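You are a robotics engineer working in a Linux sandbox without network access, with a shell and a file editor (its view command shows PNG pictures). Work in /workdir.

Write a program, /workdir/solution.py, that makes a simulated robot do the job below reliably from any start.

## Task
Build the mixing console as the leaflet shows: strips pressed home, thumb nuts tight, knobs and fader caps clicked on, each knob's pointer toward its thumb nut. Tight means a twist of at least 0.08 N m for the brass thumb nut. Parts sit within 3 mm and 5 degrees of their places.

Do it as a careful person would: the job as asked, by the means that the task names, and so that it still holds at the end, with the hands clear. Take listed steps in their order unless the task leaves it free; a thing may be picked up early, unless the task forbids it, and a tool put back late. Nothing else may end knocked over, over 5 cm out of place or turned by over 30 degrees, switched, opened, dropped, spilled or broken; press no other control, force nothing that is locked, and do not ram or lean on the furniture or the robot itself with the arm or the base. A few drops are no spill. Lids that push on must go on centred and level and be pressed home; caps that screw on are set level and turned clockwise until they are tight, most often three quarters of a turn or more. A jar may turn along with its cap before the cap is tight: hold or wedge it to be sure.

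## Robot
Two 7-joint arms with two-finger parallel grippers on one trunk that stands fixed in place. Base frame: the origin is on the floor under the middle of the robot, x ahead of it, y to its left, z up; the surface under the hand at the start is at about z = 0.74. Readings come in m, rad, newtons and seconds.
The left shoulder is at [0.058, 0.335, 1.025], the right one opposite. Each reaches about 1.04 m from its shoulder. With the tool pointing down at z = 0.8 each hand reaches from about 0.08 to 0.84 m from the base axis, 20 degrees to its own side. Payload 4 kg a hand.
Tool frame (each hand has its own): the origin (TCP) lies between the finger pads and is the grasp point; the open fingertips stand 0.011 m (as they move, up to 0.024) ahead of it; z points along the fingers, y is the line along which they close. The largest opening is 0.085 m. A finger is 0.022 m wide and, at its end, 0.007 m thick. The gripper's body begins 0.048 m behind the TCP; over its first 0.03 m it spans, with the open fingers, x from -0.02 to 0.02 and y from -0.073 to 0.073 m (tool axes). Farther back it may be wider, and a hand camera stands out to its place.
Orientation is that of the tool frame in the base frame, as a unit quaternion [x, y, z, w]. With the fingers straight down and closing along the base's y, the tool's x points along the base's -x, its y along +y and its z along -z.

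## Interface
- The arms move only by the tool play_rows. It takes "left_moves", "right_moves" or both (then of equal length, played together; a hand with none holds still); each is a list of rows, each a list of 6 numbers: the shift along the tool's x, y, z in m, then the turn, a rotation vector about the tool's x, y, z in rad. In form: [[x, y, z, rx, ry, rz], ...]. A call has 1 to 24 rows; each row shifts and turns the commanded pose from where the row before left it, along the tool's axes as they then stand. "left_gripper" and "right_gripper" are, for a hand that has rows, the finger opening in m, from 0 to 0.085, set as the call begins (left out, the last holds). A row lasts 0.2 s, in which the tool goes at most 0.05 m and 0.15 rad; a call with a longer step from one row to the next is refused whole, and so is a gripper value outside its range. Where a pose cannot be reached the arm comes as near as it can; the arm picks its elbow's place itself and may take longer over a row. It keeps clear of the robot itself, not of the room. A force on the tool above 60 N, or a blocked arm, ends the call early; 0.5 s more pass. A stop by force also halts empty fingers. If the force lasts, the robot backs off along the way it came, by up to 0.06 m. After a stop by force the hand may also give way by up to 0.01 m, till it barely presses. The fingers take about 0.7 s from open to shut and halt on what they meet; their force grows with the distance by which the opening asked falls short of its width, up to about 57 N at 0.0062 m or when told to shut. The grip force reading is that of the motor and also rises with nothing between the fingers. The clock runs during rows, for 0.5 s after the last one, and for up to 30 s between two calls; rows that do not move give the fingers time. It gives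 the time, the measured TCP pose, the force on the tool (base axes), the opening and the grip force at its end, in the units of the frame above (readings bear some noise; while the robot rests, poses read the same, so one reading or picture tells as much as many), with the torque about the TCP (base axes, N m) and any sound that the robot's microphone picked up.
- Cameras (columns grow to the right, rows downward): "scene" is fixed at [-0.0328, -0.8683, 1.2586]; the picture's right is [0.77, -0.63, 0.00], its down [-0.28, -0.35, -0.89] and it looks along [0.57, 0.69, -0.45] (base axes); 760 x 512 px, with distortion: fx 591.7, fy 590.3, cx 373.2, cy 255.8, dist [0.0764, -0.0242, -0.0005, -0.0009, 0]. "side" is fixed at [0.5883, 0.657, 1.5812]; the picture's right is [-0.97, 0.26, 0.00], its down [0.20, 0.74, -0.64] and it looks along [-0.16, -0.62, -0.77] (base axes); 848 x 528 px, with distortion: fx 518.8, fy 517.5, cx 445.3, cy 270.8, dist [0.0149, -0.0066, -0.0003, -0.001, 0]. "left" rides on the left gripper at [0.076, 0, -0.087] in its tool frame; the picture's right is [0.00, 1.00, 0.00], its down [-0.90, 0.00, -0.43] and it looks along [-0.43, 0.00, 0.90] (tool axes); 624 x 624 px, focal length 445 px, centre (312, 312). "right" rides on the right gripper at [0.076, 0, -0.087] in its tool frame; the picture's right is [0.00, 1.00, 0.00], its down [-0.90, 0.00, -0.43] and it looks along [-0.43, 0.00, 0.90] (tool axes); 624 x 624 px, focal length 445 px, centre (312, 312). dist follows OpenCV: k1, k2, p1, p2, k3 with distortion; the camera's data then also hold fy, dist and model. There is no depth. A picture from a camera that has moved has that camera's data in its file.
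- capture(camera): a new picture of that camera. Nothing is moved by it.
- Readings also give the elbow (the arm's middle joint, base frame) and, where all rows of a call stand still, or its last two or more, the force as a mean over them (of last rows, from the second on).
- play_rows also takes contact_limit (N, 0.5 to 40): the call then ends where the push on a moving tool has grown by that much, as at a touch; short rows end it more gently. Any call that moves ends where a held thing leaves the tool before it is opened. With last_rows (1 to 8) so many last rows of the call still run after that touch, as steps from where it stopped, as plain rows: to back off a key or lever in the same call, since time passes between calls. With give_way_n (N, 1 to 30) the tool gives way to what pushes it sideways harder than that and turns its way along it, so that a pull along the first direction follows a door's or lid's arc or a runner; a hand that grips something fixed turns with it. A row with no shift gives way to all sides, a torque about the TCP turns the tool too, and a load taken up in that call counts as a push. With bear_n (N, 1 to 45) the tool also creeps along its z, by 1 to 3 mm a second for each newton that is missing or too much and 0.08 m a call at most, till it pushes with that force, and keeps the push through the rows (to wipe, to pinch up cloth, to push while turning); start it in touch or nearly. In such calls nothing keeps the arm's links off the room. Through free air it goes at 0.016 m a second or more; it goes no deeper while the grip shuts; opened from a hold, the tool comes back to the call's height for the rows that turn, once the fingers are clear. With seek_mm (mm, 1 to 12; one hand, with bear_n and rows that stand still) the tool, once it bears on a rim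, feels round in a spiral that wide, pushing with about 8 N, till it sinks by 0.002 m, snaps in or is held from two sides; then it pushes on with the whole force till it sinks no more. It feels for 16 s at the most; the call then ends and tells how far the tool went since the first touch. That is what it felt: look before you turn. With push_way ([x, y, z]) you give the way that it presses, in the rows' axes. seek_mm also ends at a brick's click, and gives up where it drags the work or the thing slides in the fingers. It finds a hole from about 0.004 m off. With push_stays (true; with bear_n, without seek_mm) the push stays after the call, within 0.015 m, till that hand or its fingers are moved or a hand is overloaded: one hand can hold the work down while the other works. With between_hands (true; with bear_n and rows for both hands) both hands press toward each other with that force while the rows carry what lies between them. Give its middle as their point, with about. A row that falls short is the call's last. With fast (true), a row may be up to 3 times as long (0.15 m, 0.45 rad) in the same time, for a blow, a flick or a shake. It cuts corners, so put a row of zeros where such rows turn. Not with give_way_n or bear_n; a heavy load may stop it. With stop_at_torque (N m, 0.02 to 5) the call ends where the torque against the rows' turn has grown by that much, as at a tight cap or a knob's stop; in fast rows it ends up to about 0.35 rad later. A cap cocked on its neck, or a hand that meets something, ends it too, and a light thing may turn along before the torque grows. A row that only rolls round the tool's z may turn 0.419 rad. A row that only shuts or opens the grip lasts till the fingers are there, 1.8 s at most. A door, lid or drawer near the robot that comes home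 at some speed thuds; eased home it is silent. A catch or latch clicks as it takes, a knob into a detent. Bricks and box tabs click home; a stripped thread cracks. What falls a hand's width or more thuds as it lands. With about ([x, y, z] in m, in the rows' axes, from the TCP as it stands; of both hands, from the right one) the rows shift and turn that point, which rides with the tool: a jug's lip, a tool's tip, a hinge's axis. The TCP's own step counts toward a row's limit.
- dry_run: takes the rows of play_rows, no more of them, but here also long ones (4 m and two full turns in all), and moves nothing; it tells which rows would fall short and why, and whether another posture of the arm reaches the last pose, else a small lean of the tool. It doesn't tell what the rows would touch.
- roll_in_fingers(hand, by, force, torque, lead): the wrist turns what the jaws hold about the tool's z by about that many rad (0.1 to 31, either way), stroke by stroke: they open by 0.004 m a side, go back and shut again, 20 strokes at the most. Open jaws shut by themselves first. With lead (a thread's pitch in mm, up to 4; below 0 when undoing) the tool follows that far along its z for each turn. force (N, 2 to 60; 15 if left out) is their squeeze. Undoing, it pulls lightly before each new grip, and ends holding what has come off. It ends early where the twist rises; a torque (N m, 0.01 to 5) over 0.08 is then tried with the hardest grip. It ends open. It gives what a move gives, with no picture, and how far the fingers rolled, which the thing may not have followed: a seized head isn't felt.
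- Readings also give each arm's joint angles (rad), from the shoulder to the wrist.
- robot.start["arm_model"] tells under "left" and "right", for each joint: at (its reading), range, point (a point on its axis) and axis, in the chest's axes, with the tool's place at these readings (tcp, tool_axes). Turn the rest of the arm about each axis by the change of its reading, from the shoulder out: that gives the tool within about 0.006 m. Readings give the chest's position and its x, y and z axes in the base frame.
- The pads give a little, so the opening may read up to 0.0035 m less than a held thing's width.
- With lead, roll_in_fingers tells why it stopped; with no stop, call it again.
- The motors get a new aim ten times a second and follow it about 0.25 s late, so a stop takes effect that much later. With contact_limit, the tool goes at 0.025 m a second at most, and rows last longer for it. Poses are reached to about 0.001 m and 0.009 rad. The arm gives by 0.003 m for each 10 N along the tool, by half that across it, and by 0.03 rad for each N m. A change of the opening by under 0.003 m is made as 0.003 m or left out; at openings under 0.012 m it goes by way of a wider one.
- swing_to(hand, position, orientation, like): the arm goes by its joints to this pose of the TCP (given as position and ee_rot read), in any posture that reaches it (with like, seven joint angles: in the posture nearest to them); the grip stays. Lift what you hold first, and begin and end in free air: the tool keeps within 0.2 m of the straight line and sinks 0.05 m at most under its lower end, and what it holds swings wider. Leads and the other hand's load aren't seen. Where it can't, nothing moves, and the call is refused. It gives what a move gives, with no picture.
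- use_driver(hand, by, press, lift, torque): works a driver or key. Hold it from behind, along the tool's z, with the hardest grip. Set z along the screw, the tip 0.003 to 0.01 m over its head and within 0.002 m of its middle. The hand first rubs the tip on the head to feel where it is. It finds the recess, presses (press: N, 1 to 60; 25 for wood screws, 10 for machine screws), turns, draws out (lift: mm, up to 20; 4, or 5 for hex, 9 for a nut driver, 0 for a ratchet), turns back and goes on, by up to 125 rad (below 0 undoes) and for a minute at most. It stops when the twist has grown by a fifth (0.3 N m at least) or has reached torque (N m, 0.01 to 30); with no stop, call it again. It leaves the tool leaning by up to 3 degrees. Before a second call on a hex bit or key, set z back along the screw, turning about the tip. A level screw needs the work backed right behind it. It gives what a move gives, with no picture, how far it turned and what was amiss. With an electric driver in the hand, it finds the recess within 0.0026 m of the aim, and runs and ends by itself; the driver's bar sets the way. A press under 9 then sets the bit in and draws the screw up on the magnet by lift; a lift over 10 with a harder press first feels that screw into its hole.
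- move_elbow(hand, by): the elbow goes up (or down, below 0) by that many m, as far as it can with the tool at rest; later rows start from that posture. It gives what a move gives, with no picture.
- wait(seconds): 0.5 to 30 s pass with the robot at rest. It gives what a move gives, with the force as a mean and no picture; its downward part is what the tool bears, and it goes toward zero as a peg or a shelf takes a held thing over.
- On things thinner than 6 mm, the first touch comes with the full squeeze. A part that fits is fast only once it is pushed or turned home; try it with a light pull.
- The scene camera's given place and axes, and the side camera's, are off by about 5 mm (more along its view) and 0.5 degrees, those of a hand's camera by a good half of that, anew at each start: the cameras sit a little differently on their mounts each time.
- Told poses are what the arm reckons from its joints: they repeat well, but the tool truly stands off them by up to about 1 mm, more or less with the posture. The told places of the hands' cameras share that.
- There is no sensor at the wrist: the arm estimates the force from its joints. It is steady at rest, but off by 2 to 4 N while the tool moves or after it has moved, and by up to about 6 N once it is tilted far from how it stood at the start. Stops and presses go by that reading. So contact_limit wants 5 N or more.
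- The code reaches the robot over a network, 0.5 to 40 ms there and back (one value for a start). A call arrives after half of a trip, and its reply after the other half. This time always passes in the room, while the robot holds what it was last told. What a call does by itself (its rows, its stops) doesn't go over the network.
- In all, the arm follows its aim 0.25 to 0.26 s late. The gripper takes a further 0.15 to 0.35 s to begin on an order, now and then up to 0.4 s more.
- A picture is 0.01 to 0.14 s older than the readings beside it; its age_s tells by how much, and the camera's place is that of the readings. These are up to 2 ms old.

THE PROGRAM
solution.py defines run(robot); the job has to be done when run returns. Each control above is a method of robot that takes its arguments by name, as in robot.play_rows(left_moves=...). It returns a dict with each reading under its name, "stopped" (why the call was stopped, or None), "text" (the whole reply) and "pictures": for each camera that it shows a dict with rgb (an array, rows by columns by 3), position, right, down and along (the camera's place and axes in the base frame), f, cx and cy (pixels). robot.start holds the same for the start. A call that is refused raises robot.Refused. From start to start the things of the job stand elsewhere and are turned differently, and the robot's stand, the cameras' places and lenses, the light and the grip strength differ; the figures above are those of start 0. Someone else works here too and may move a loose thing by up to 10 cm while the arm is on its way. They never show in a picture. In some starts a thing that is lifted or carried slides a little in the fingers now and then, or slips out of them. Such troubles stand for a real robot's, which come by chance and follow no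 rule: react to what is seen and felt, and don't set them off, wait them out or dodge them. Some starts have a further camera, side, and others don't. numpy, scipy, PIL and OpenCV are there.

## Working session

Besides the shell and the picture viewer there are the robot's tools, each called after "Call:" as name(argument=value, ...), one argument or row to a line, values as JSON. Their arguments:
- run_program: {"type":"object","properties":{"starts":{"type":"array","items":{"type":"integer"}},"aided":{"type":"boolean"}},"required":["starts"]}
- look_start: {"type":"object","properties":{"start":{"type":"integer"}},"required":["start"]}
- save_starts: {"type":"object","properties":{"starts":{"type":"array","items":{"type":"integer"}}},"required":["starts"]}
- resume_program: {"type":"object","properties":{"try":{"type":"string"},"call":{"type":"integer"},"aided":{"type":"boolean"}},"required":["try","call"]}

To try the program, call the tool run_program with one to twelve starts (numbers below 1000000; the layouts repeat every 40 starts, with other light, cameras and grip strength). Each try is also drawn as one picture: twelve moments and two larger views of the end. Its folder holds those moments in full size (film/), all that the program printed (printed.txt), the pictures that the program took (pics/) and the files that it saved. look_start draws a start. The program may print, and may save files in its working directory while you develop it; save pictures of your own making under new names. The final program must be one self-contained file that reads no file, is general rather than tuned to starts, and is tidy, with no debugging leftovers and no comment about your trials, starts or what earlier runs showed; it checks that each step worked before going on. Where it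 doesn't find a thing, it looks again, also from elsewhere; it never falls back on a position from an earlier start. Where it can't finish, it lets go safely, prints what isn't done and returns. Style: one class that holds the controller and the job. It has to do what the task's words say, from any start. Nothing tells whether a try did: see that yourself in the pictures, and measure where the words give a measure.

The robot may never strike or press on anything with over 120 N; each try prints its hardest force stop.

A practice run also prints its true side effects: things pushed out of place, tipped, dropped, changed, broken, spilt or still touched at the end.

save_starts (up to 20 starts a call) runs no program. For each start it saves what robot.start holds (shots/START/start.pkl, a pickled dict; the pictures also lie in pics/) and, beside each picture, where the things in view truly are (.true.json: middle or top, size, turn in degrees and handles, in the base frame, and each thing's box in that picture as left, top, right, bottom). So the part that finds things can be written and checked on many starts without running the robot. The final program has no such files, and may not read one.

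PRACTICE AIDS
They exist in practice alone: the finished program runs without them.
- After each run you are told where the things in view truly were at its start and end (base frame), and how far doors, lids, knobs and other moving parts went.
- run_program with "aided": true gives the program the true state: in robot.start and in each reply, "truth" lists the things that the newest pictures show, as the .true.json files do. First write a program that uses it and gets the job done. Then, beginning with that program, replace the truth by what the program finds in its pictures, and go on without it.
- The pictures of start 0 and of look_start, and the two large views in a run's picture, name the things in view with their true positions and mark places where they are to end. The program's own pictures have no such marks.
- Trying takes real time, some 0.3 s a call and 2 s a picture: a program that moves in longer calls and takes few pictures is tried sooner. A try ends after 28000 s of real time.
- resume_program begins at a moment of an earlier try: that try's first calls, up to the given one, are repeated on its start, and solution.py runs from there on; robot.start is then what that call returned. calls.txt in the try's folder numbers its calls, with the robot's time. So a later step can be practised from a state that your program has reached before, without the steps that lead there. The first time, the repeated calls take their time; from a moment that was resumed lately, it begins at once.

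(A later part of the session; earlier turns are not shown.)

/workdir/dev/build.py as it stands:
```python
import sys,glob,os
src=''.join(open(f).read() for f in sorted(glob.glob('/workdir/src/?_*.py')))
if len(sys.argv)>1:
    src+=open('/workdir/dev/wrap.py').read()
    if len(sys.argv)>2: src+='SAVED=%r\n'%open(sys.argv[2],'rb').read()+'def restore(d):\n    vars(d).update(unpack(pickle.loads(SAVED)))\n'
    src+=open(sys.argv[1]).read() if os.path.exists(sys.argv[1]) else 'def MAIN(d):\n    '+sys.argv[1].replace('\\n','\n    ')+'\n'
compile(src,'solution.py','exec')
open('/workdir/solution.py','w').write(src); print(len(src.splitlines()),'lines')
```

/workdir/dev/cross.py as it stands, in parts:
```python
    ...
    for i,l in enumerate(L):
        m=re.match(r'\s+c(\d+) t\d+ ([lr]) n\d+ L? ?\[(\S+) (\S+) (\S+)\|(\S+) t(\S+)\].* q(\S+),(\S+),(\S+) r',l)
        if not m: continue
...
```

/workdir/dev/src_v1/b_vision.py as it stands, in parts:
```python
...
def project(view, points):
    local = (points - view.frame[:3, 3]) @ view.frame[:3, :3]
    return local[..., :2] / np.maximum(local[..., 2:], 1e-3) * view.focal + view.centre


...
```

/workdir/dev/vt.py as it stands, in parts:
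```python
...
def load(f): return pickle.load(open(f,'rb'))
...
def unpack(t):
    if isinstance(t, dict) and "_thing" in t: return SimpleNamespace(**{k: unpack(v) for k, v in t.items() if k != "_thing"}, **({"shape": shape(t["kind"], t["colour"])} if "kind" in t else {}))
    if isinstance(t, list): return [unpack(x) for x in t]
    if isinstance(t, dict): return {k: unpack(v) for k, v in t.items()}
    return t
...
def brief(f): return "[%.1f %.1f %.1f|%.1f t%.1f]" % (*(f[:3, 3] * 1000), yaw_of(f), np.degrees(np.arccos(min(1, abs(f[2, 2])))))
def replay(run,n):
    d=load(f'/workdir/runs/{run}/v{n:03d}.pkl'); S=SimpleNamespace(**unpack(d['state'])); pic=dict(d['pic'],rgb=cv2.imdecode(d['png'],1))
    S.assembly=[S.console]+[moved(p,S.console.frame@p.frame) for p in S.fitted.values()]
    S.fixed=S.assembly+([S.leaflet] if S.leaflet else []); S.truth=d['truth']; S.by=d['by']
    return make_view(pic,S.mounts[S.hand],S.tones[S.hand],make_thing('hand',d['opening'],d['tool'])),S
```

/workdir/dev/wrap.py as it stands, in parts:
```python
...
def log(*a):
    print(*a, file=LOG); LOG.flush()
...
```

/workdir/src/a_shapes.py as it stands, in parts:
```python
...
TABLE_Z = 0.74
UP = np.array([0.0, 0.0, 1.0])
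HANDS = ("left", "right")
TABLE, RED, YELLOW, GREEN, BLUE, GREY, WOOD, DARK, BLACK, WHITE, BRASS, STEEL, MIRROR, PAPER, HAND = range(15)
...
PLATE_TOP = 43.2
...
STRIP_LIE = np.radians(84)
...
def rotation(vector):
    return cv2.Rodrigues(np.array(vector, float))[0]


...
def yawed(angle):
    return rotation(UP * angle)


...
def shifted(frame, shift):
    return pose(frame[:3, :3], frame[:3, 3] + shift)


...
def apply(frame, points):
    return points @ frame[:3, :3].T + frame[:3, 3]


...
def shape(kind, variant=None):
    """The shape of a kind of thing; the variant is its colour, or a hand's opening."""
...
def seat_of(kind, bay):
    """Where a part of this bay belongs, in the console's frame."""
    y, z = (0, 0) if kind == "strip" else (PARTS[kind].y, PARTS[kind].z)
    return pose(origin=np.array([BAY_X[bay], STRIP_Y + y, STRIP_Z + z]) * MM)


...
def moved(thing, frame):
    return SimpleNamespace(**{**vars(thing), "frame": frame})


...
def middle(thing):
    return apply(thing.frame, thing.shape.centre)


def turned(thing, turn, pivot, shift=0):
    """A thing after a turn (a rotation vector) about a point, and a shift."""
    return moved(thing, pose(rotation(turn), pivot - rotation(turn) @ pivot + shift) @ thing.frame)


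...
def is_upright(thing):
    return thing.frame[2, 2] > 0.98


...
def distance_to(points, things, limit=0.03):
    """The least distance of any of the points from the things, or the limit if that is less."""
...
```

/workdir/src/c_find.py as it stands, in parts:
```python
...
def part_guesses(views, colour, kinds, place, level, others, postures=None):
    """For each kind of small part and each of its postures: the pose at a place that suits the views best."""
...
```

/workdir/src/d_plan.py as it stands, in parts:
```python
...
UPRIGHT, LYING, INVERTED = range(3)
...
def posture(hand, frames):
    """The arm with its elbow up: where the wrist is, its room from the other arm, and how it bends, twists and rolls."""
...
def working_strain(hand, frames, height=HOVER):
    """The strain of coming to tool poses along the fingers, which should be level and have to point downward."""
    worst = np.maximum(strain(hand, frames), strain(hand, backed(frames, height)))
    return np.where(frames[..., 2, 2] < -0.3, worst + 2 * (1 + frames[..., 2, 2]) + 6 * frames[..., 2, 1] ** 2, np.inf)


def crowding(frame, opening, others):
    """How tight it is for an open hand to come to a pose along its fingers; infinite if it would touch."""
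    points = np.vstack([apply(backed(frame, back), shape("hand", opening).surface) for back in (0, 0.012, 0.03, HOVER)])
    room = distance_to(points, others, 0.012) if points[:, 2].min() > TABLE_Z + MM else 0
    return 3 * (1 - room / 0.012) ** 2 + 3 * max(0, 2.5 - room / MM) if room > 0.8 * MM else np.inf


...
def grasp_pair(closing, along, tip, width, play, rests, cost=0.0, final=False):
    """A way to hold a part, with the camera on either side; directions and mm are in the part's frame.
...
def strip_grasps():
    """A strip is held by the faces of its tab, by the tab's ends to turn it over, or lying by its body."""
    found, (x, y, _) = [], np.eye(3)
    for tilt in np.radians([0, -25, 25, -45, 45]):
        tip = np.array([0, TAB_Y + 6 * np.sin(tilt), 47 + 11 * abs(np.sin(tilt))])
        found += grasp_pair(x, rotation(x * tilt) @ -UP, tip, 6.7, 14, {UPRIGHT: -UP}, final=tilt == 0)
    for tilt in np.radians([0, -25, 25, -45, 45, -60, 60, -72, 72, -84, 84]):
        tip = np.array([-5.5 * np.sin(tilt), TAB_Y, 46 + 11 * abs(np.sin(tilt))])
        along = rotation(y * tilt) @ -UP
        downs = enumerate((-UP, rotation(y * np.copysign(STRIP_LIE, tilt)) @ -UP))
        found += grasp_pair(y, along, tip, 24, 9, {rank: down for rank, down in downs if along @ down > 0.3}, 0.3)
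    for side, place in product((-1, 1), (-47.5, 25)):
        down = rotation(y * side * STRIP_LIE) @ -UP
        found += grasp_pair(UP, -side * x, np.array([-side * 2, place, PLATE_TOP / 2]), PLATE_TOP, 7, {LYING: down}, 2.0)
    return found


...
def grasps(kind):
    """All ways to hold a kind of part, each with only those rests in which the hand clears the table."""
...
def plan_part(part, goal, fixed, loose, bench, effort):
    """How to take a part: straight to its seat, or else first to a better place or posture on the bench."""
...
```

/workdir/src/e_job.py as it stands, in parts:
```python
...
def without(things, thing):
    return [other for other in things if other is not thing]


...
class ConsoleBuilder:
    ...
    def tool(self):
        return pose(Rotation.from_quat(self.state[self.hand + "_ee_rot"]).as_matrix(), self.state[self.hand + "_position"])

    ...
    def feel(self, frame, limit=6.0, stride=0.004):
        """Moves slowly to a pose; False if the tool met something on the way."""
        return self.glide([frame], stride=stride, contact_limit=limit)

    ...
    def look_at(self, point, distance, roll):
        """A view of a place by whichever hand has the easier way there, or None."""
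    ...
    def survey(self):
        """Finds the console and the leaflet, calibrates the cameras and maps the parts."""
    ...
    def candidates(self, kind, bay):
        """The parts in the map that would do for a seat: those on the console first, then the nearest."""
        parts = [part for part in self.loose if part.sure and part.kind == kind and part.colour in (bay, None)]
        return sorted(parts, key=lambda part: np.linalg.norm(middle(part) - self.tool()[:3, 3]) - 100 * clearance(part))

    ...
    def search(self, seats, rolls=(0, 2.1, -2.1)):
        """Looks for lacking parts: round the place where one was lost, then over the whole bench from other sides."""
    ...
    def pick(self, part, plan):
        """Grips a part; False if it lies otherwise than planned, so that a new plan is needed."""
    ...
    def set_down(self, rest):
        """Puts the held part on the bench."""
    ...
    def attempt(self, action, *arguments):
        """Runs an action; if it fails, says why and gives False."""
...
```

View /workdir/runs/023_start20/film.png

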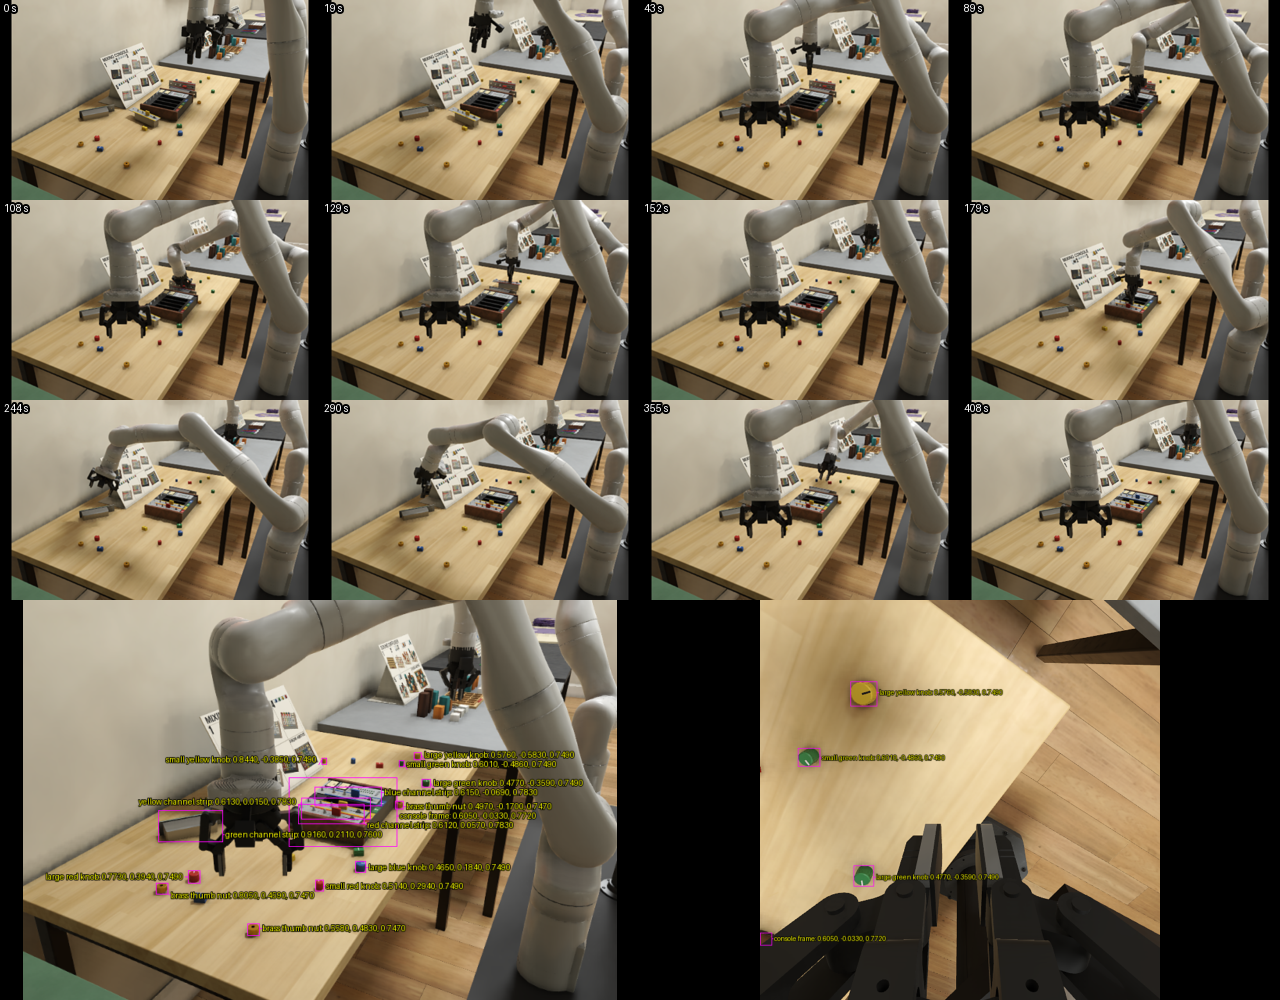

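```bash
cd /workdir; python3 - <<'E'
p='src/d_plan.py'; s=open(p).read()
def rep(a,b,cnt=1):
    global s
    assert s.count(a)==cnt,(s.count(a),a)
    s=s.replace(a,b)
rep('''        down = rotation(y * side * STRIP_LIE) @ -UP
        found += grasp_pair(UP, -side * x, np.array([-side * 2, place, PLATE_TOP / 2]), PLATE_TOP, 7, {LYING: down}, 2.0)
''','''        rests = {LYING: rotation(y * side * STRIP_LIE) @ -UP}
        found += grasp_pair(UP, -side * x, np.array([-side * 2, place, PLATE_TOP / 2]), PLATE_TOP, 7, rests, 2.0)
        for tilt, skew in product(np.radians([0, -25, 25, -45, 45]), (0, 0.12, 0.24)):
            axes = rotation(y * side * skew) @ yawed(tilt)
            tip = np.array([side * (4 + 11 * abs(np.sin(tilt)) - 22 * skew), place, PLATE_TOP / 2])
            found += grasp_pair(axes @ UP, axes @ x * -side, tip, PLATE_TOP, 8 + 25 * skew, rests, 3 + 25 * skew)
''')
open(p,'w').write(s)
E
cat > dev/t19.py <<'E'
exec(open('/workdir/dev/vt.py').read())
S=SimpleNamespace(**unpack(load('runs/023_start20/s0104.pkl')))
fixed=[S.console,S.leaflet]+[moved(p,S.console.frame@p.frame) for p in S.fitted.values()]
part=[p for p in S.loose if p.kind=='strip' and p.colour==3][0]
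print([(p.kind,p.colour,brief(p.frame),p.sure) for p in S.loose])
goal=S.console.frame@seat_of('strip',3); q=part
for g in grasps('strip')[32:]:
    f=part.frame@g.frame
    if f[2,2]<0 and g.cost>2.5 and min(working_strain(h,f) for h in HANDS)<np.inf: print(g.cost,brief(f),g.frame[:3,2],[float(working_strain(h,f)) for h in HANDS],posture('left',f).stretch,crowding(f,g.opening,fixed),distance_to(apply(f,shape('hand',g.opening).surface),[part]))
for k in range(5):
    plan=plan_part(q,goal,fixed,[p for p in S.loose if p is not part]+[q],S.bench,lambda h,f:0)
    if plan is None: print('none'); break
    print(plan.hand,plan.grasp.cost,brief(q.frame@plan.grasp.frame),plan.rest is not None and brief(plan.rest))
    if plan.rest is None: break
    q=moved(q,plan.rest)
E
python3 dev/t19.py
```

```text
[('strip', 3, '[888.3 230.3 756.4|142.0 t84.0]', np.True_), ('strip', 4, '[630.7 -198.3 756.4|89.0 t84.0]', np.True_), ('small knob', 1, '[513.6 293.9 740.0|-111.0 t0.0]', True), ('large knob', 1, '[772.0 393.1 740.0|-150.0 t0.0]', True), ('nut', None, '[804.8 458.9 740.0|-0.0 t0.0]', True), ('nut', None, '[557.8 483.0 740.0|-0.0 t0.0]', True), ('cap', 4, '[711.2 448.2 740.0|110.2 t0.0]', True), ('cap', 3, '[494.6 124.4 740.0|123.4 t0.0]', True), ('nut', None, '[498.5 -167.2 740.0|-0.0 t0.0]', True), ('nut', None, '[935.2 -386.5 740.0|-0.0 t0.0]', True), ('small knob', 2, '[843.9 -384.7 740.0|93.0 t0.0]', True), ('large knob', 2, '[574.9 -583.1 740.0|138.0 t0.0]', True), ('nut', None, '[531.4 -139.0 793.2|-0.0 t0.0]', False), ('cap', 1, '[658.9 -432.6 740.0|114.8 t0.0]', True), ('small knob', 4, '[753.4 -427.1 740.0|180.0 t0.0]', True), ('large knob', 3, '[476.8 -358.8 740.0|33.0 t0.0]', True), ('small knob', 3, '[601.3 -486.1 740.0|66.0 t0.0]', True), ('cap', 2, '[630.2 222.0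 740.0|81.9 t0.0]', True), ('large knob', 4, '[464.2 183.2 740.0|108.0 t0.0]', True)]
9.0 [923.1 251.6 780.9|-128.0 t31.5] [-0.88  -0.423  0.215] [2.0830485739837408, inf] 0.7216724663257998 0.0 0.0032190551307888283
9.0 [923.1 251.6 780.9|52.0 t31.5] [-0.88  -0.423  0.215] [2.1168112299777055, inf] 0.7216724663257998 0.0 0.0032190551307888283
9.0 [920.2 245.9 779.9|-128.0 t48.3] [-0.687 -0.707  0.168] [2.2821193510706084, inf] 0.7043297011149243 0.0 0.003960995303169863
9.0 [920.2 245.9 779.9|52.0 t48.3] [-0.687 -0.707  0.168] [2.237892804842461, inf] 0.7043297011149243 0.0 0.003960995303169863
6.0 [880.1 193.1 784.2|-128.0 t27.9] [-0.9   -0.423  0.108] [1.7201017781099717, inf] 0.7232295340382544 0.0 0.0036077159861743354
6.0 [880.1 193.1 784.2|52.0 t27.9] [-0.9   -0.423  0.108] [1.7421324377427676, inf] 0.7232295340382544 0.0 0.0036077159861743354
9.0 [878.5 194.4 780.9|-128.0 t31.5] [-0.88  -0.423  0.215] [1.357014965861194, inf] 0.6909331153315093 0.0 0.003219055130788823
9.0 [878.5 194.4 780.9|52.0 t31.5] [-0.88  -0.423  0.215] [1.364734484199013, inf] 0.6909331153315093 0.0 0.003219055130788823
6.0 [876.8 187.8 783.0|-128.0 t46.4] [-0.702 -0.707  0.085] [1.896741732540678, inf] 0.708256728372858 0.31273200131498885 0.003979690148781225
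6.0 [876.8 187.8 783.0|52.0 t46.4] [-0.702 -0.707  0.085] [1.8639168940554978, inf] 0.708256728372858 0.31273200131498885 0.003979690148781225
9.0 [875.5 188.7 779.9|-128.0 t48.3] [-0.687 -0.707  0.168] [2.074442011664451, inf] 0.6828890501233189 0.0 0.0039609953031699355
9.0 [875.5 188.7 779.9|52.0 t48.3] [-0.687 -0.707  0.168] [1.9771911618786602, inf] 0.6828890501233189 0.0 0.0039609953031699355
left 6.0 [880.1 193.1 784.2|-128.0 t27.9] [774.6 270.7 756.4|40.0 t84.0]
right 0.3 [736.5 208.8 776.8|-140.0 t39.0] [675.1 300.0 740.0|-120.0 t0.0]
left 0.0 [655.1 311.5 811.3|150.0 t0.0] False
```

```bash
cd /workdir; show(){ awk -v a="$2" 'index($0,"== bring")==1{p=index($0,a)>0} p' runs/$1/log.txt | grep -v "^   c[0-9]* t" | grep -v "      fit" | grep -v "PIC.*look_at" | cut -c1-210; }; show 022_start12 "nut red"; echo; show 023_start17 "nut blue"; echo; show 023_start15 "nut green"; echo; show 023_start22 "large knob yellow"
```

```text
== bring nut red call 246 real 391
 pick nut [639.0 -323.4 740.0|-0.0 t0.0] right tool [639.0 -323.4 769.7|180.0 t0.0] rest None
   c248 PIC v057 examine
  examine None
 REPLAN
 INSPECT nut None [639.0 -323.4 740.0|-0.0 t0.0] False 0.00
 inspected [('nut', None, '[639.7 -324.1 740.0|-0.0 t0.0]')]
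 pick nut [639.7 -324.1 740.0|-0.0 t0.0] right tool [639.7 -324.1 769.7|-150.0 t0.0] rest None
   c256 PIC v061 examine
  examine None
 REPLAN
 INSPECT nut None [639.7 -324.1 740.0|-0.0 t0.0] False 0.00
 inspected [('nut', None, '[639.9 -324.7 755.0|0.0 t0.0]')]
 pick nut [639.9 -324.7 755.0|0.0 t0.0] right tool [639.9 -338.9 767.6|90.0 t35.0] rest [650.0 -342.5 750.2|180.0 t90.0]
   c264 PIC v065 examine
  examine [639.9 -319.5 755.0|0.0 t0.0]
 pick nut [650.0 -342.5 750.2|180.0 t90.0] right tool [650.0 -368.9 766.4|-90.0 t45.0] rest [400.0 -225.0 740.0|100.0 t0.0]
   c279 PIC v066 examine
  examine [647.1 -339.9 750.2|0.3 t90.0]
 pick nut [400.0 -225.0 740.0|100.0 t0.0] left tool [400.0 -225.0 769.7|100.0 t0.0] rest None
   c294 PIC v067 examine
  examine None
 REPLAN
 INSPECT nut None [400.0 -225.0 740.0|100.0 t0.0] False 0.00
 inspected [('nut', None, '[400.7 -224.6 755.0|0.0 t0.0]')]
 pick nut [400.7 -224.6 755.0|0.0 t0.0] right tool [400.7 -210.4 767.6|-90.0 t35.0] rest [625.0 -307.5 750.2|180.0 t90.0]
   c303 PIC v071 examine
  take_in 0.6s - [('large knob', 3, '[388.1 -475.5 740.0|-54.0 t0.0]', True, np.float64(0.34)), ('cap', 1, '[414.9 -375.1 740.0|106.7 t0.0]', True, np.float64(0.22))] + [('cap', 1, '[414.8 -376.5 740.0|105.0 t0
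  examine [400.5 -224.8 755.0|0.0 t0.0]
 pick nut [625.0 -307.5 750.2|180.0 t90.0] right tool [625.0 -281.1 766.4|90.0 t45.0] rest [400.0 -200.0 740.0|-100.0 t0.0]
   c318 PIC v072 examine
  take_in 0.5s - [('nut', None, '[556.0 -423.1 740.0|-0.0 t0.0]', True, np.float64(0.28)), ('small knob', 4, '[517.0 -455.8 740.0|-132.0 t0.0]', True, np.float64(0.3))] + [('nut', None, '[555.8 -422.8 740.0|-0.
  examine [622.8 -306.8 750.2|-0.1 t90.0]
 pick nut [400.0 -200.0 740.0|-100.0 t0.0] left tool [400.0 -200.0 769.7|80.0 t0.0] rest None
   c334 PIC v073 examine
  examine [401.9 -199.7 740.1|-100.0 t0.0]
   c344 PIC v074 aim
  aim ('[626.3 100.3 822.5|90.0 t0.0]', 'held', '[-0.3 -0.7 29.1|-180.0 t0.0]')
   c354 PIC v075 check_seat

== bring nut blue call 207 real 1163
 pick nut [622.8 -217.9 740.0|-0.0 t0.0] left tool [618.8 -213.9 770.4|135.0 t22.0] rest [525.0 -100.0 740.0|-0.0 t0.0]
   c209 PIC v038 examine
  take_in 0.5s - [('small knob', 3, '[597.4 -352.7 740.0|132.0 t0.0]', True, np.float64(0.3))] + [('small knob', 3, '[596.9 -353.2 740.0|135.0 t0.0]', True, np.float64(0.22))]
  examine None
 REPLAN
 INSPECT nut None [622.8 -217.9 740.0|-0.0 t0.0] False 0.00
 inspected [('nut', None, '[622.7 -217.2 740.0|-0.0 t0.0]')]
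 pick nut [622.7 -217.2 740.0|-0.0 t0.0] left tool [621.2 -211.7 770.4|105.0 t22.0] rest [550.0 -75.0 740.0|20.0 t0.0]
   c217 PIC v042 examine
  take_in 0.6s - [('large knob', 2, '[517.2 -217.8 740.0|15.0 t0.0]', True, np.float64(0.26)), ('small knob', 4, '[755.5 -261.6 740.0|54.0 t0.0]', True, np.float64(0.3))] + [('large knob', 2, '[516.5 -217.5 740
  examine None
 REPLAN
 INSPECT nut None [622.7 -217.2 740.0|-0.0 t0.0] False 0.00
 inspected [('nut', None, '[622.6 -217.2 740.0|-0.0 t0.0]')]
 pick nut [622.6 -217.2 740.0|-0.0 t0.0] left tool [617.1 -215.7 770.4|165.0 t22.0] rest [525.0 -100.0 740.0|-20.0 t0.0]
   c225 PIC v046 examine
  take_in 0.3s - [('small knob', 2, '[690.5 -335.6 740.0|180.0 t0.0]', True, np.float64(0.31))] + [('small knob', 2, '[690.1 -335.6 740.0|180.0 t0.0]', True, np.float64(0.21))]
  examine [621.9 -217.4 740.0|-0.0 t0.0]
 pick nut [525.0 -100.0 740.0|-20.0 t0.0] left tool [525.0 -100.0 769.7|160.0 t0.0] rest None
   c239 PIC v047 examine
  examine [525.1 -100.2 740.1|-20.0 t0.0]
   c249 PIC v048 aim
  aim ('[536.3 199.3 824.0|-171.9 t0.0]', 'held', '[-0.4 -0.1 30.1|-180.0 t0.0]')
   c259 PIC v049 check_seat

== bring nut green call 220 real 996
 pick nut [477.7 409.1 740.0|-0.0 t0.0] left tool [477.7 409.1 769.7|-135.0 t0.0] rest None
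   c223 PIC v040 examine
  examine [477.7 409.6 740.0|0.0 t0.0]
!!  RuntimeError('the nut has slipped')
!! attempt bring RuntimeError('the nut has slipped')
== bring nut green call 232 real 1011
  take_in 0.4s - [] + [('nut', None, '[462.6 402.1 740.0|-0.0 t0.0]', True, np.float64(0.45))]
 pick nut [462.6 402.1 740.0|-0.0 t0.0] left tool [462.6 402.1 769.7|-135.0 t0.0] rest None
   c236 PIC v042 examine
  examine None
 REPLAN
 INSPECT nut None [462.6 402.1 740.0|-0.0 t0.0] False 0.00
 inspected [('nut', None, '[469.1 400.7 750.2|75.0 t90.0]')]
 pick nut [469.1 400.7 750.2|75.0 t90.0] left tool [460.0 395.9 772.1|75.0 t0.0] rest [495.2 430.7 750.2|-140.0 t90.0]
   c244 PIC v046 examine
  take_in 0.4s - [('cap', 3, '[447.0 365.0 740.0|123.4 t0.0]', True, np.float64(0.23)), ('cap', 4, '[379.4 374.8 740.0|46.7 t0.0]', True, np.float64(0.21))] + [('cap', 3, '[447.3 364.0 740.0|121.7 t0.0]', True,
  examine [469.5 400.5 750.2|-105.1 t90.0]
 pick nut [495.2 430.7 750.2|-140.0 t90.0] left tool [512.1 410.5 766.4|130.0 t45.0] rest [575.0 450.0 740.0|180.0 t0.0]
   c258 PIC v047 examine
  examine [497.0 427.2 750.2|40.8 t90.0]
   c267 PIC v048 examine
  take_in 0.4s - [] + [('nut', None, '[479.7 438.7 740.0|-0.0 t0.0]', True, np.float64(0.31))]
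  examine [490.6 429.7 750.2|38.1 t90.0]
 REPLAN
 pick nut [479.7 438.7 740.0|-0.0 t0.0] left tool [479.7 438.7 769.7|-45.0 t0.0] rest None
   c270 PIC v049 examine
  take_in 0.3s - [('nut', None, '[490.6 429.7 750.2|38.1 t90.0]', False, 0)] + []
  examine None
 REPLAN
 INSPECT nut None [479.7 438.7 740.0|-0.0 t0.0] False 0.00
 inspected [('nut', None, '[474.7 433.4 750.2|-31.7 t90.0]')]
 pick nut [474.7 433.4 750.2|-31.7 t90.0] left tool [488.6 455.9 766.4|-121.7 t45.0] rest [600.0 450.0 740.0|20.0 t0.0]
   c279 PIC v053 examine
  examine [475.6 434.1 750.2|148.8 t90.0]
 pick nut [600.0 450.0 740.0|20.0 t0.0] left tool [600.0 450.0 769.7|-115.0 t0.0] rest None
   c293 PIC v054 examine
  take_in 0.3s - [('large knob', 4, '[691.1 329.9 740.0|-171.0 t0.0]', True, np.float64(0.27))] + [('large knob', 4, '[692.3 328.7 740.0|-171.0 t0.0]', True, np.float64(0.2))]
  examine [600.7 449.8 740.1|20.0 t0.0]
   c304 PIC v055 aim
  aim ('[481.7 7.7 823.8|38.5 t0.0]', 'held', '[0.4 -0.4 29.8|-135.0 t0.0]')
   c314 PIC v056 check_seat

== bring large knob yellow call 338 real 1508
 pick large knob [513.0 -556.5 740.0|27.0 t0.0] right tool [513.0 -556.5 767.9|117.0 t0.0] rest None
   c341 PIC v055 examine
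  take_in 0.2s - [('cap', 1, '[595.1 -497.0 740.0|161.6 t0.0]', True, np.float64(0.2))] + [('cap', 1, '[594.6 -496.7 740.0|163.3 t0.0]', True, np.float64(0.2))]
  examine [512.8 -555.6 740.0|27.8 t0.0]
!!  RuntimeError('the large knob has slipped')
!! attempt bring RuntimeError('the large knob has slipped')
== bring large knob yellow call 350 real 1524
  take_in 0.6s - [('small knob', 4, '[679.5 -349.7 740.0|84.0 t0.0]', True, np.float64(0.27)), ('small knob', 2, '[685.0 -501.9 740.0|81.0 t0.0]', True, np.float64(0.33)), ('small knob', 3, '[672.3 -392.2 740.0
 pick large knob [459.7 -473.6 740.0|45.0 t0.0] right tool [459.7 -473.6 767.9|135.0 t0.0] rest None
   c354 PIC v057 examine
  examine None
 REPLAN
 INSPECT large knob 2 [459.7 -473.6 740.0|45.0 t0.0] False 0.00
 inspected [('large knob', 2, '[467.0 -476.7 751.0|109.4 t90.0]')]
 pick large knob [467.0 -476.7 751.0|109.4 t90.0] right tool [464.1 -475.2 770.3|153.4 t22.0] rest [471.9 -483.5 751.0|-20.0 t90.0]
   c362 PIC v061 examine
  examine [467.6 -476.6 751.0|60.5 t90.0]
 pick large knob [471.9 -483.5 751.0|-20.0 t90.0] right tool [480.9 -458.8 766.3|-110.0 t45.0] rest [500.0 -500.0 740.0|-0.0 t0.0]
   c377 PIC v062 examine
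  take_in 0.2s - [('large knob', 3, '[433.8 -385.2 740.0|-150.0 t0.0]', True, np.float64(0.16))] + [('large knob', 3, '[433.1 -384.8 740.0|-156.0 t0.0]', True, np.float64(0.15))]
  examine [473.2 -480.1 751.0|-20.0 t90.0]
 pick large knob [500.0 -500.0 740.0|-0.0 t0.0] right tool [500.0 -500.0 767.9|-90.0 t0.0] rest None
   c391 PIC v063 examine
  take_in 0.2s - [('cap', 1, '[594.6 -496.7 740.0|163.3 t0.0]', True, np.float64(0.2))] + [('cap', 1, '[595.1 -497.1 740.0|163.3 t0.0]', True, np.float64(0.16))]
  examine [499.6 -498.8 740.0|35.4 t0.0]
 REPLAN
 pick large knob [499.6 -498.8 740.0|35.4 t0.0] right tool [499.6 -498.8 767.9|-54.6 t0.0] rest None
   c393 PIC v064 examine
  examine [500.3 -499.1 740.0|35.6 t0.0]
   c403 PIC v065 aim
  aim ('[564.3 -38.8 822.8|177.1 t0.0]', 'held', '[0.2 -0.5 27.9|-90.4 t0.0]')
   c415 PIC v066 check_seat
```

```bash
cd /workdir; sed -n 30,45p dev/vt.py; cat > dev/t20.py <<'E'
exec(open('/workdir/dev/vt.py').read())
import re
out=[]
for run in sys.argv[1:]:
    run=run.replace('runs/',''); L=open('runs/'+run+'/log.txt').read().split('\n'); last=None
    for i,l in enumerate(L):
        if l.startswith(' pick'): last=l
        m=re.search(r'PIC v(\d+) examine',l)
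        if m and last.startswith(' pick nut') and 't0.0] ' in last.split('tool')[0]:
            n=int(m[1]); v,S=replay(run,n)
            xy=np.array([float(x) for x in re.search(r'\[(\S+) (\S+) ',last).groups()])/1000
            part=min((p for p in S.loose if p.kind=='nut'),key=lambda p:np.linalg.norm(p.frame[:2,3]-xy))
            others=[S.console]+[moved(p,S.console.frame@p.frame) for p in S.fitted.values()]+[p for p in S.loose if p is not part]
            G=part_guesses([v],YELLOW,['nut'],middle(part),TABLE_Z,others)
            d={k:min((g.doubt for g in G if round(g.frame[2,2])==k),default=9) for k in (1,0,-1)}
            print(run,n,'up %.3f lie %.3f inv %.3f  diff %.3f'%(d[1],d[0],d[-1],d[-1]-d[1]),flush=True)
E
(python3 dev/t20.py runs/022_start* runs/023_start1* > /tmp/a.txt & python3 dev/t20.py runs/023_start2* > /tmp/b.txt; wait); cat /tmp/a.txt /tmp/b.txt | sort -k10 -g | awk 'NR<=22 || NR%8==0'
```

```text
    if isinstance(t, list): return [unpack(x) for x in t]
    if isinstance(t, dict): return {k: unpack(v) for k, v in t.items()}
    return t
def yaw_of(f): return np.degrees(np.arctan2(-f[0, 1], f[1, 1]))
def brief(f): return "[%.1f %.1f %.1f|%.1f t%.1f]" % (*(f[:3, 3] * 1000), yaw_of(f), np.degrees(np.arccos(min(1, abs(f[2, 2])))))
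def replay(run,n):
    d=load(f'/workdir/runs/{run}/v{n:03d}.pkl'); S=SimpleNamespace(**unpack(d['state'])); pic=dict(d['pic'],rgb=cv2.imdecode(d['png'],1))
    S.assembly=[S.console]+[moved(p,S.console.frame@p.frame) for p in S.fitted.values()]
    S.fixed=S.assembly+([S.leaflet] if S.leaflet else []); S.truth=d['truth']; S.by=d['by']
    return make_view(pic,S.mounts[S.hand],S.tones[S.hand],make_thing('hand',d['opening'],d['tool'])),S
022_start12 57 up 1.000 lie 1.000 inv 0.401  diff -0.599
022_start12 71 up 0.210 lie 0.209 inv 0.168  diff -0.042
023_start15 49 up 0.219 lie 0.187 inv 0.207  diff -0.012
022_start12 67 up 0.126 lie 0.219 inv 0.117  diff -0.008
022_start12 61 up 1.000 lie 1.000 inv 1.000  diff 0.000
023_start18 28 up 1.000 lie 1.000 inv 1.000  diff 0.000
023_start21 32 up 1.000 lie 1.000 inv 1.000  diff 0.000
023_start24 35 up 1.000 lie 1.000 inv 1.000  diff 0.000
023_start24 39 up 0.071 lie 0.147 inv 0.074  diff 0.003
023_start26 53 up 0.145 lie 0.253 inv 0.151  diff 0.006
023_start17 46 up 0.130 lie 0.339 inv 0.137  diff 0.007
023_start21 39 up 0.132 lie 0.204 inv 0.139  diff 0.007
023_start26 50 up 0.173 lie 0.244 inv 0.180  diff 0.007
023_start15 42 up 0.484 lie 0.361 inv 0.492  diff 0.008
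023_start21 42 up 0.082 lie 0.138 inv 0.090  diff 0.008
022_start12 76 up 0.375 lie 0.609 inv 0.384  diff 0.009
022_start6 27 up 0.118 lie 0.194 inv 0.127  diff 0.009
023_start21 43 up 0.067 lie 0.152 inv 0.076  diff 0.009
023_start22 35 up 0.114 lie 0.171 inv 0.123  diff 0.009
023_start22 36 up 0.080 lie 0.142 inv 0.089  diff 0.009
023_start24 31 up 0.144 lie 0.451 inv 0.153  diff 0.009
023_start24 45 up 0.052 lie 0.137 inv 0.061  diff 0.009
023_start17 38 up 0.219 lie 0.401 inv 0.229  diff 0.010
022_start10 36 up 0.064 lie 0.146 inv 0.077  diff 0.013
023_start19 27 up 0.223 lie 0.352 inv 0.237  diff 0.014
023_start16 34 up 0.135 lie 0.237 inv 0.153  diff 0.018
022_start6 31 up 0.084 lie 0.196 inv 0.112  diff 0.028
023_start18 39 up 0.334 lie 0.795 inv 0.383  diff 0.049
023_start21 31 up 0.289 lie 1.000 inv 0.351  diff 0.062
023_start17 28 up 0.283 lie 0.797 inv 0.373  diff 0.090
```

```bash
cd /workdir; cat > dev/crop2.py <<'E'
exec(open('/workdir/dev/vt.py').read())
# crop2.py out half run:n run:n ... crops round the tool's line of sight
out,half=sys.argv[1],int(sys.argv[2]); ims=[]
for a in sys.argv[3:]:
    run,n=a.split(':'); v,S=replay(run,int(n))
    h=v.hand.frame; p=h[:3,3]+h[:3,2]*(0.75-h[2,3])/h[2,2]
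    c=np.clip(project(v,p).astype(int),half,624-half)
    im=cv2.resize(v.rgb.astype(np.uint8)[c[1]-half:c[1]+half,c[0]-half:c[0]+half,::-1],(300,300),interpolation=cv2.INTER_CUBIC)
    cv2.putText(im,a[4:],(5,20),0,0.6,(255,0,255),2); ims.append(im)
while len(ims)%4: ims.append(ims[0]*0)
cv2.imwrite(out,np.vstack([np.hstack(ims[i:i+4]) for i in range(0,len(ims),4)]))
E
python3 dev/crop2.py /tmp/c.png 45 022_start12:57 022_start12:61 022_start12:62 022_start12:63 022_start12:64 022_start12:67 022_start12:68 022_start12:73 023_start18:28 023_start21:32 023_start24:35 023_start24:39 023_start17:38 023_start17:42 023_start26:53 022_start12:76
```

```text
(no output)
```

View /tmp/c.png

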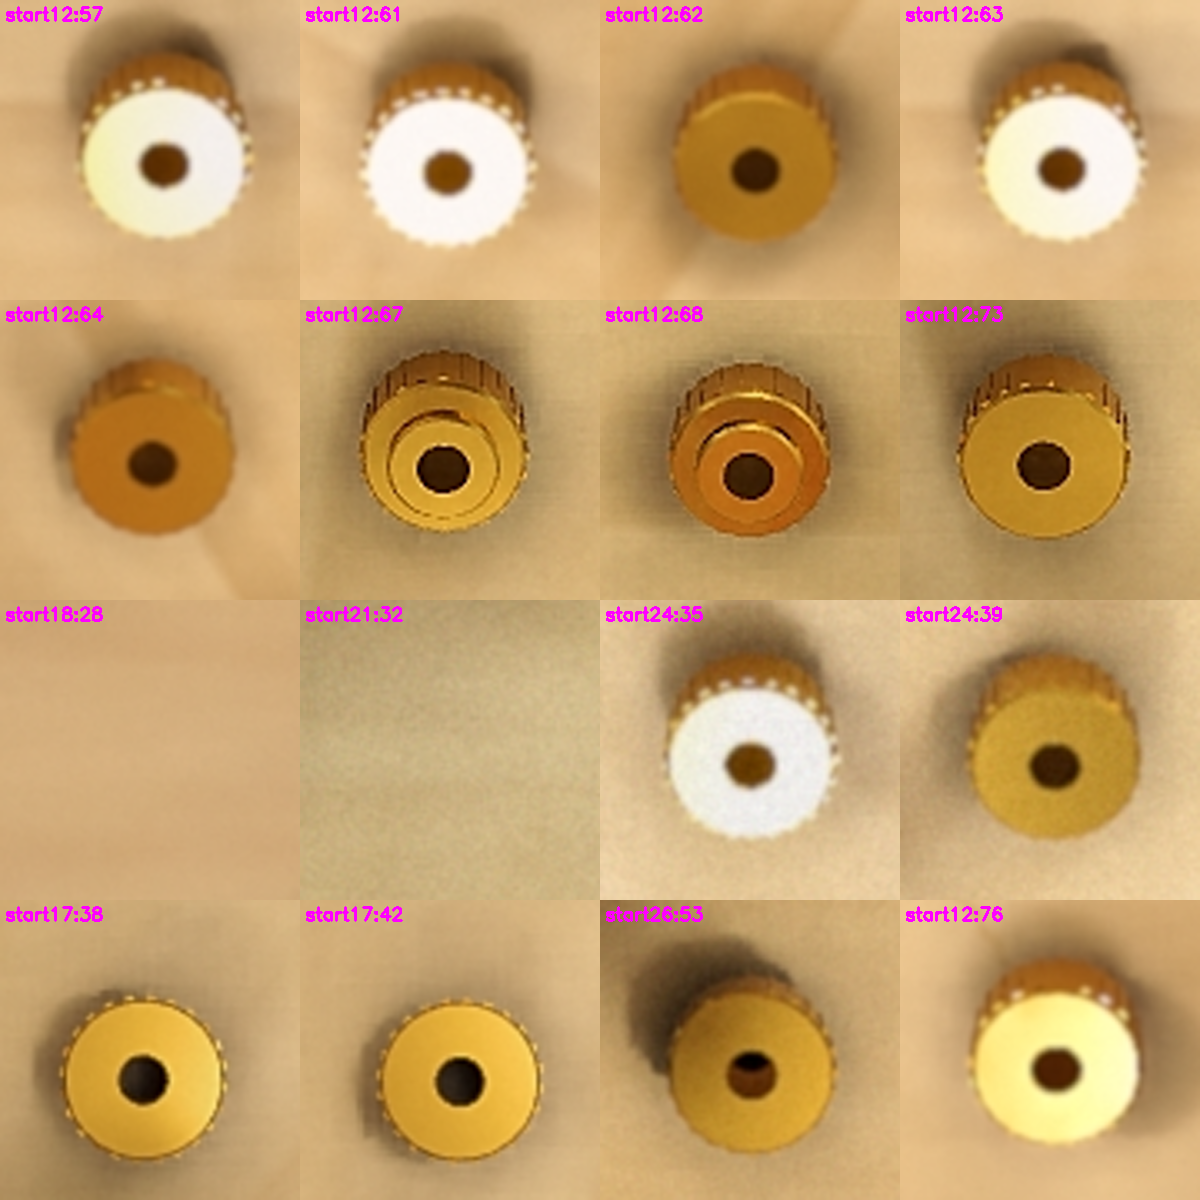

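```bash
cd /workdir; cat > dev/x5.py <<'E'
def MAIN(d):
    d.survey()
    seat = d.console.frame @ seat_of("nut", RED)
    nuts = sorted(d.candidates("nut", RED), key=lambda p: p.frame[0, 3])
    nuts = [next(p for p in nuts if p.frame[1, 3] * s > 0) for s in (1, -1)]
    def views(tag, part):
        for dist, roll in ((0.1, 2.1), (0.1, 0), (0.1, -2.1), (0.085, -1.0), (0.085, 1.0)):
            if d.look_at(middle(part), dist, roll) is not None: log("SAMPLE", tag, d.pics, *middle(part))
    for nut in nuts:
        try:
            nut = min(d.loose, key=lambda p: np.linalg.norm(middle(p) - middle(nut)))
            views("up", nut)
            part = turned(nut, np.array([np.pi, 0, 0]), middle(nut)); d.loose = without(d.loose, nut) + [part]
            for _ in range(5):
                plan = plan_part(part, seat, d.fixed(), d.loose, d.bench, d.effort)
                if not d.pick(part, plan): break
                d.feel(shifted(d.tool(), 0.02 * UP), 15.0, 0.01); d.set_down(plan.rest); part = d.loose[-1]
                if is_upright(part):
                    views("inv", part); break
                if abs(part.frame[2, 2]) < 0.3: log("AXIS", *-part.frame[:3, 2]); views("lie", part)
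        except RuntimeError as e:
            print(e); d.attempt(d.back_off)
E
python3 dev/build.py dev/x5.py
```

```text
2047 lines
```

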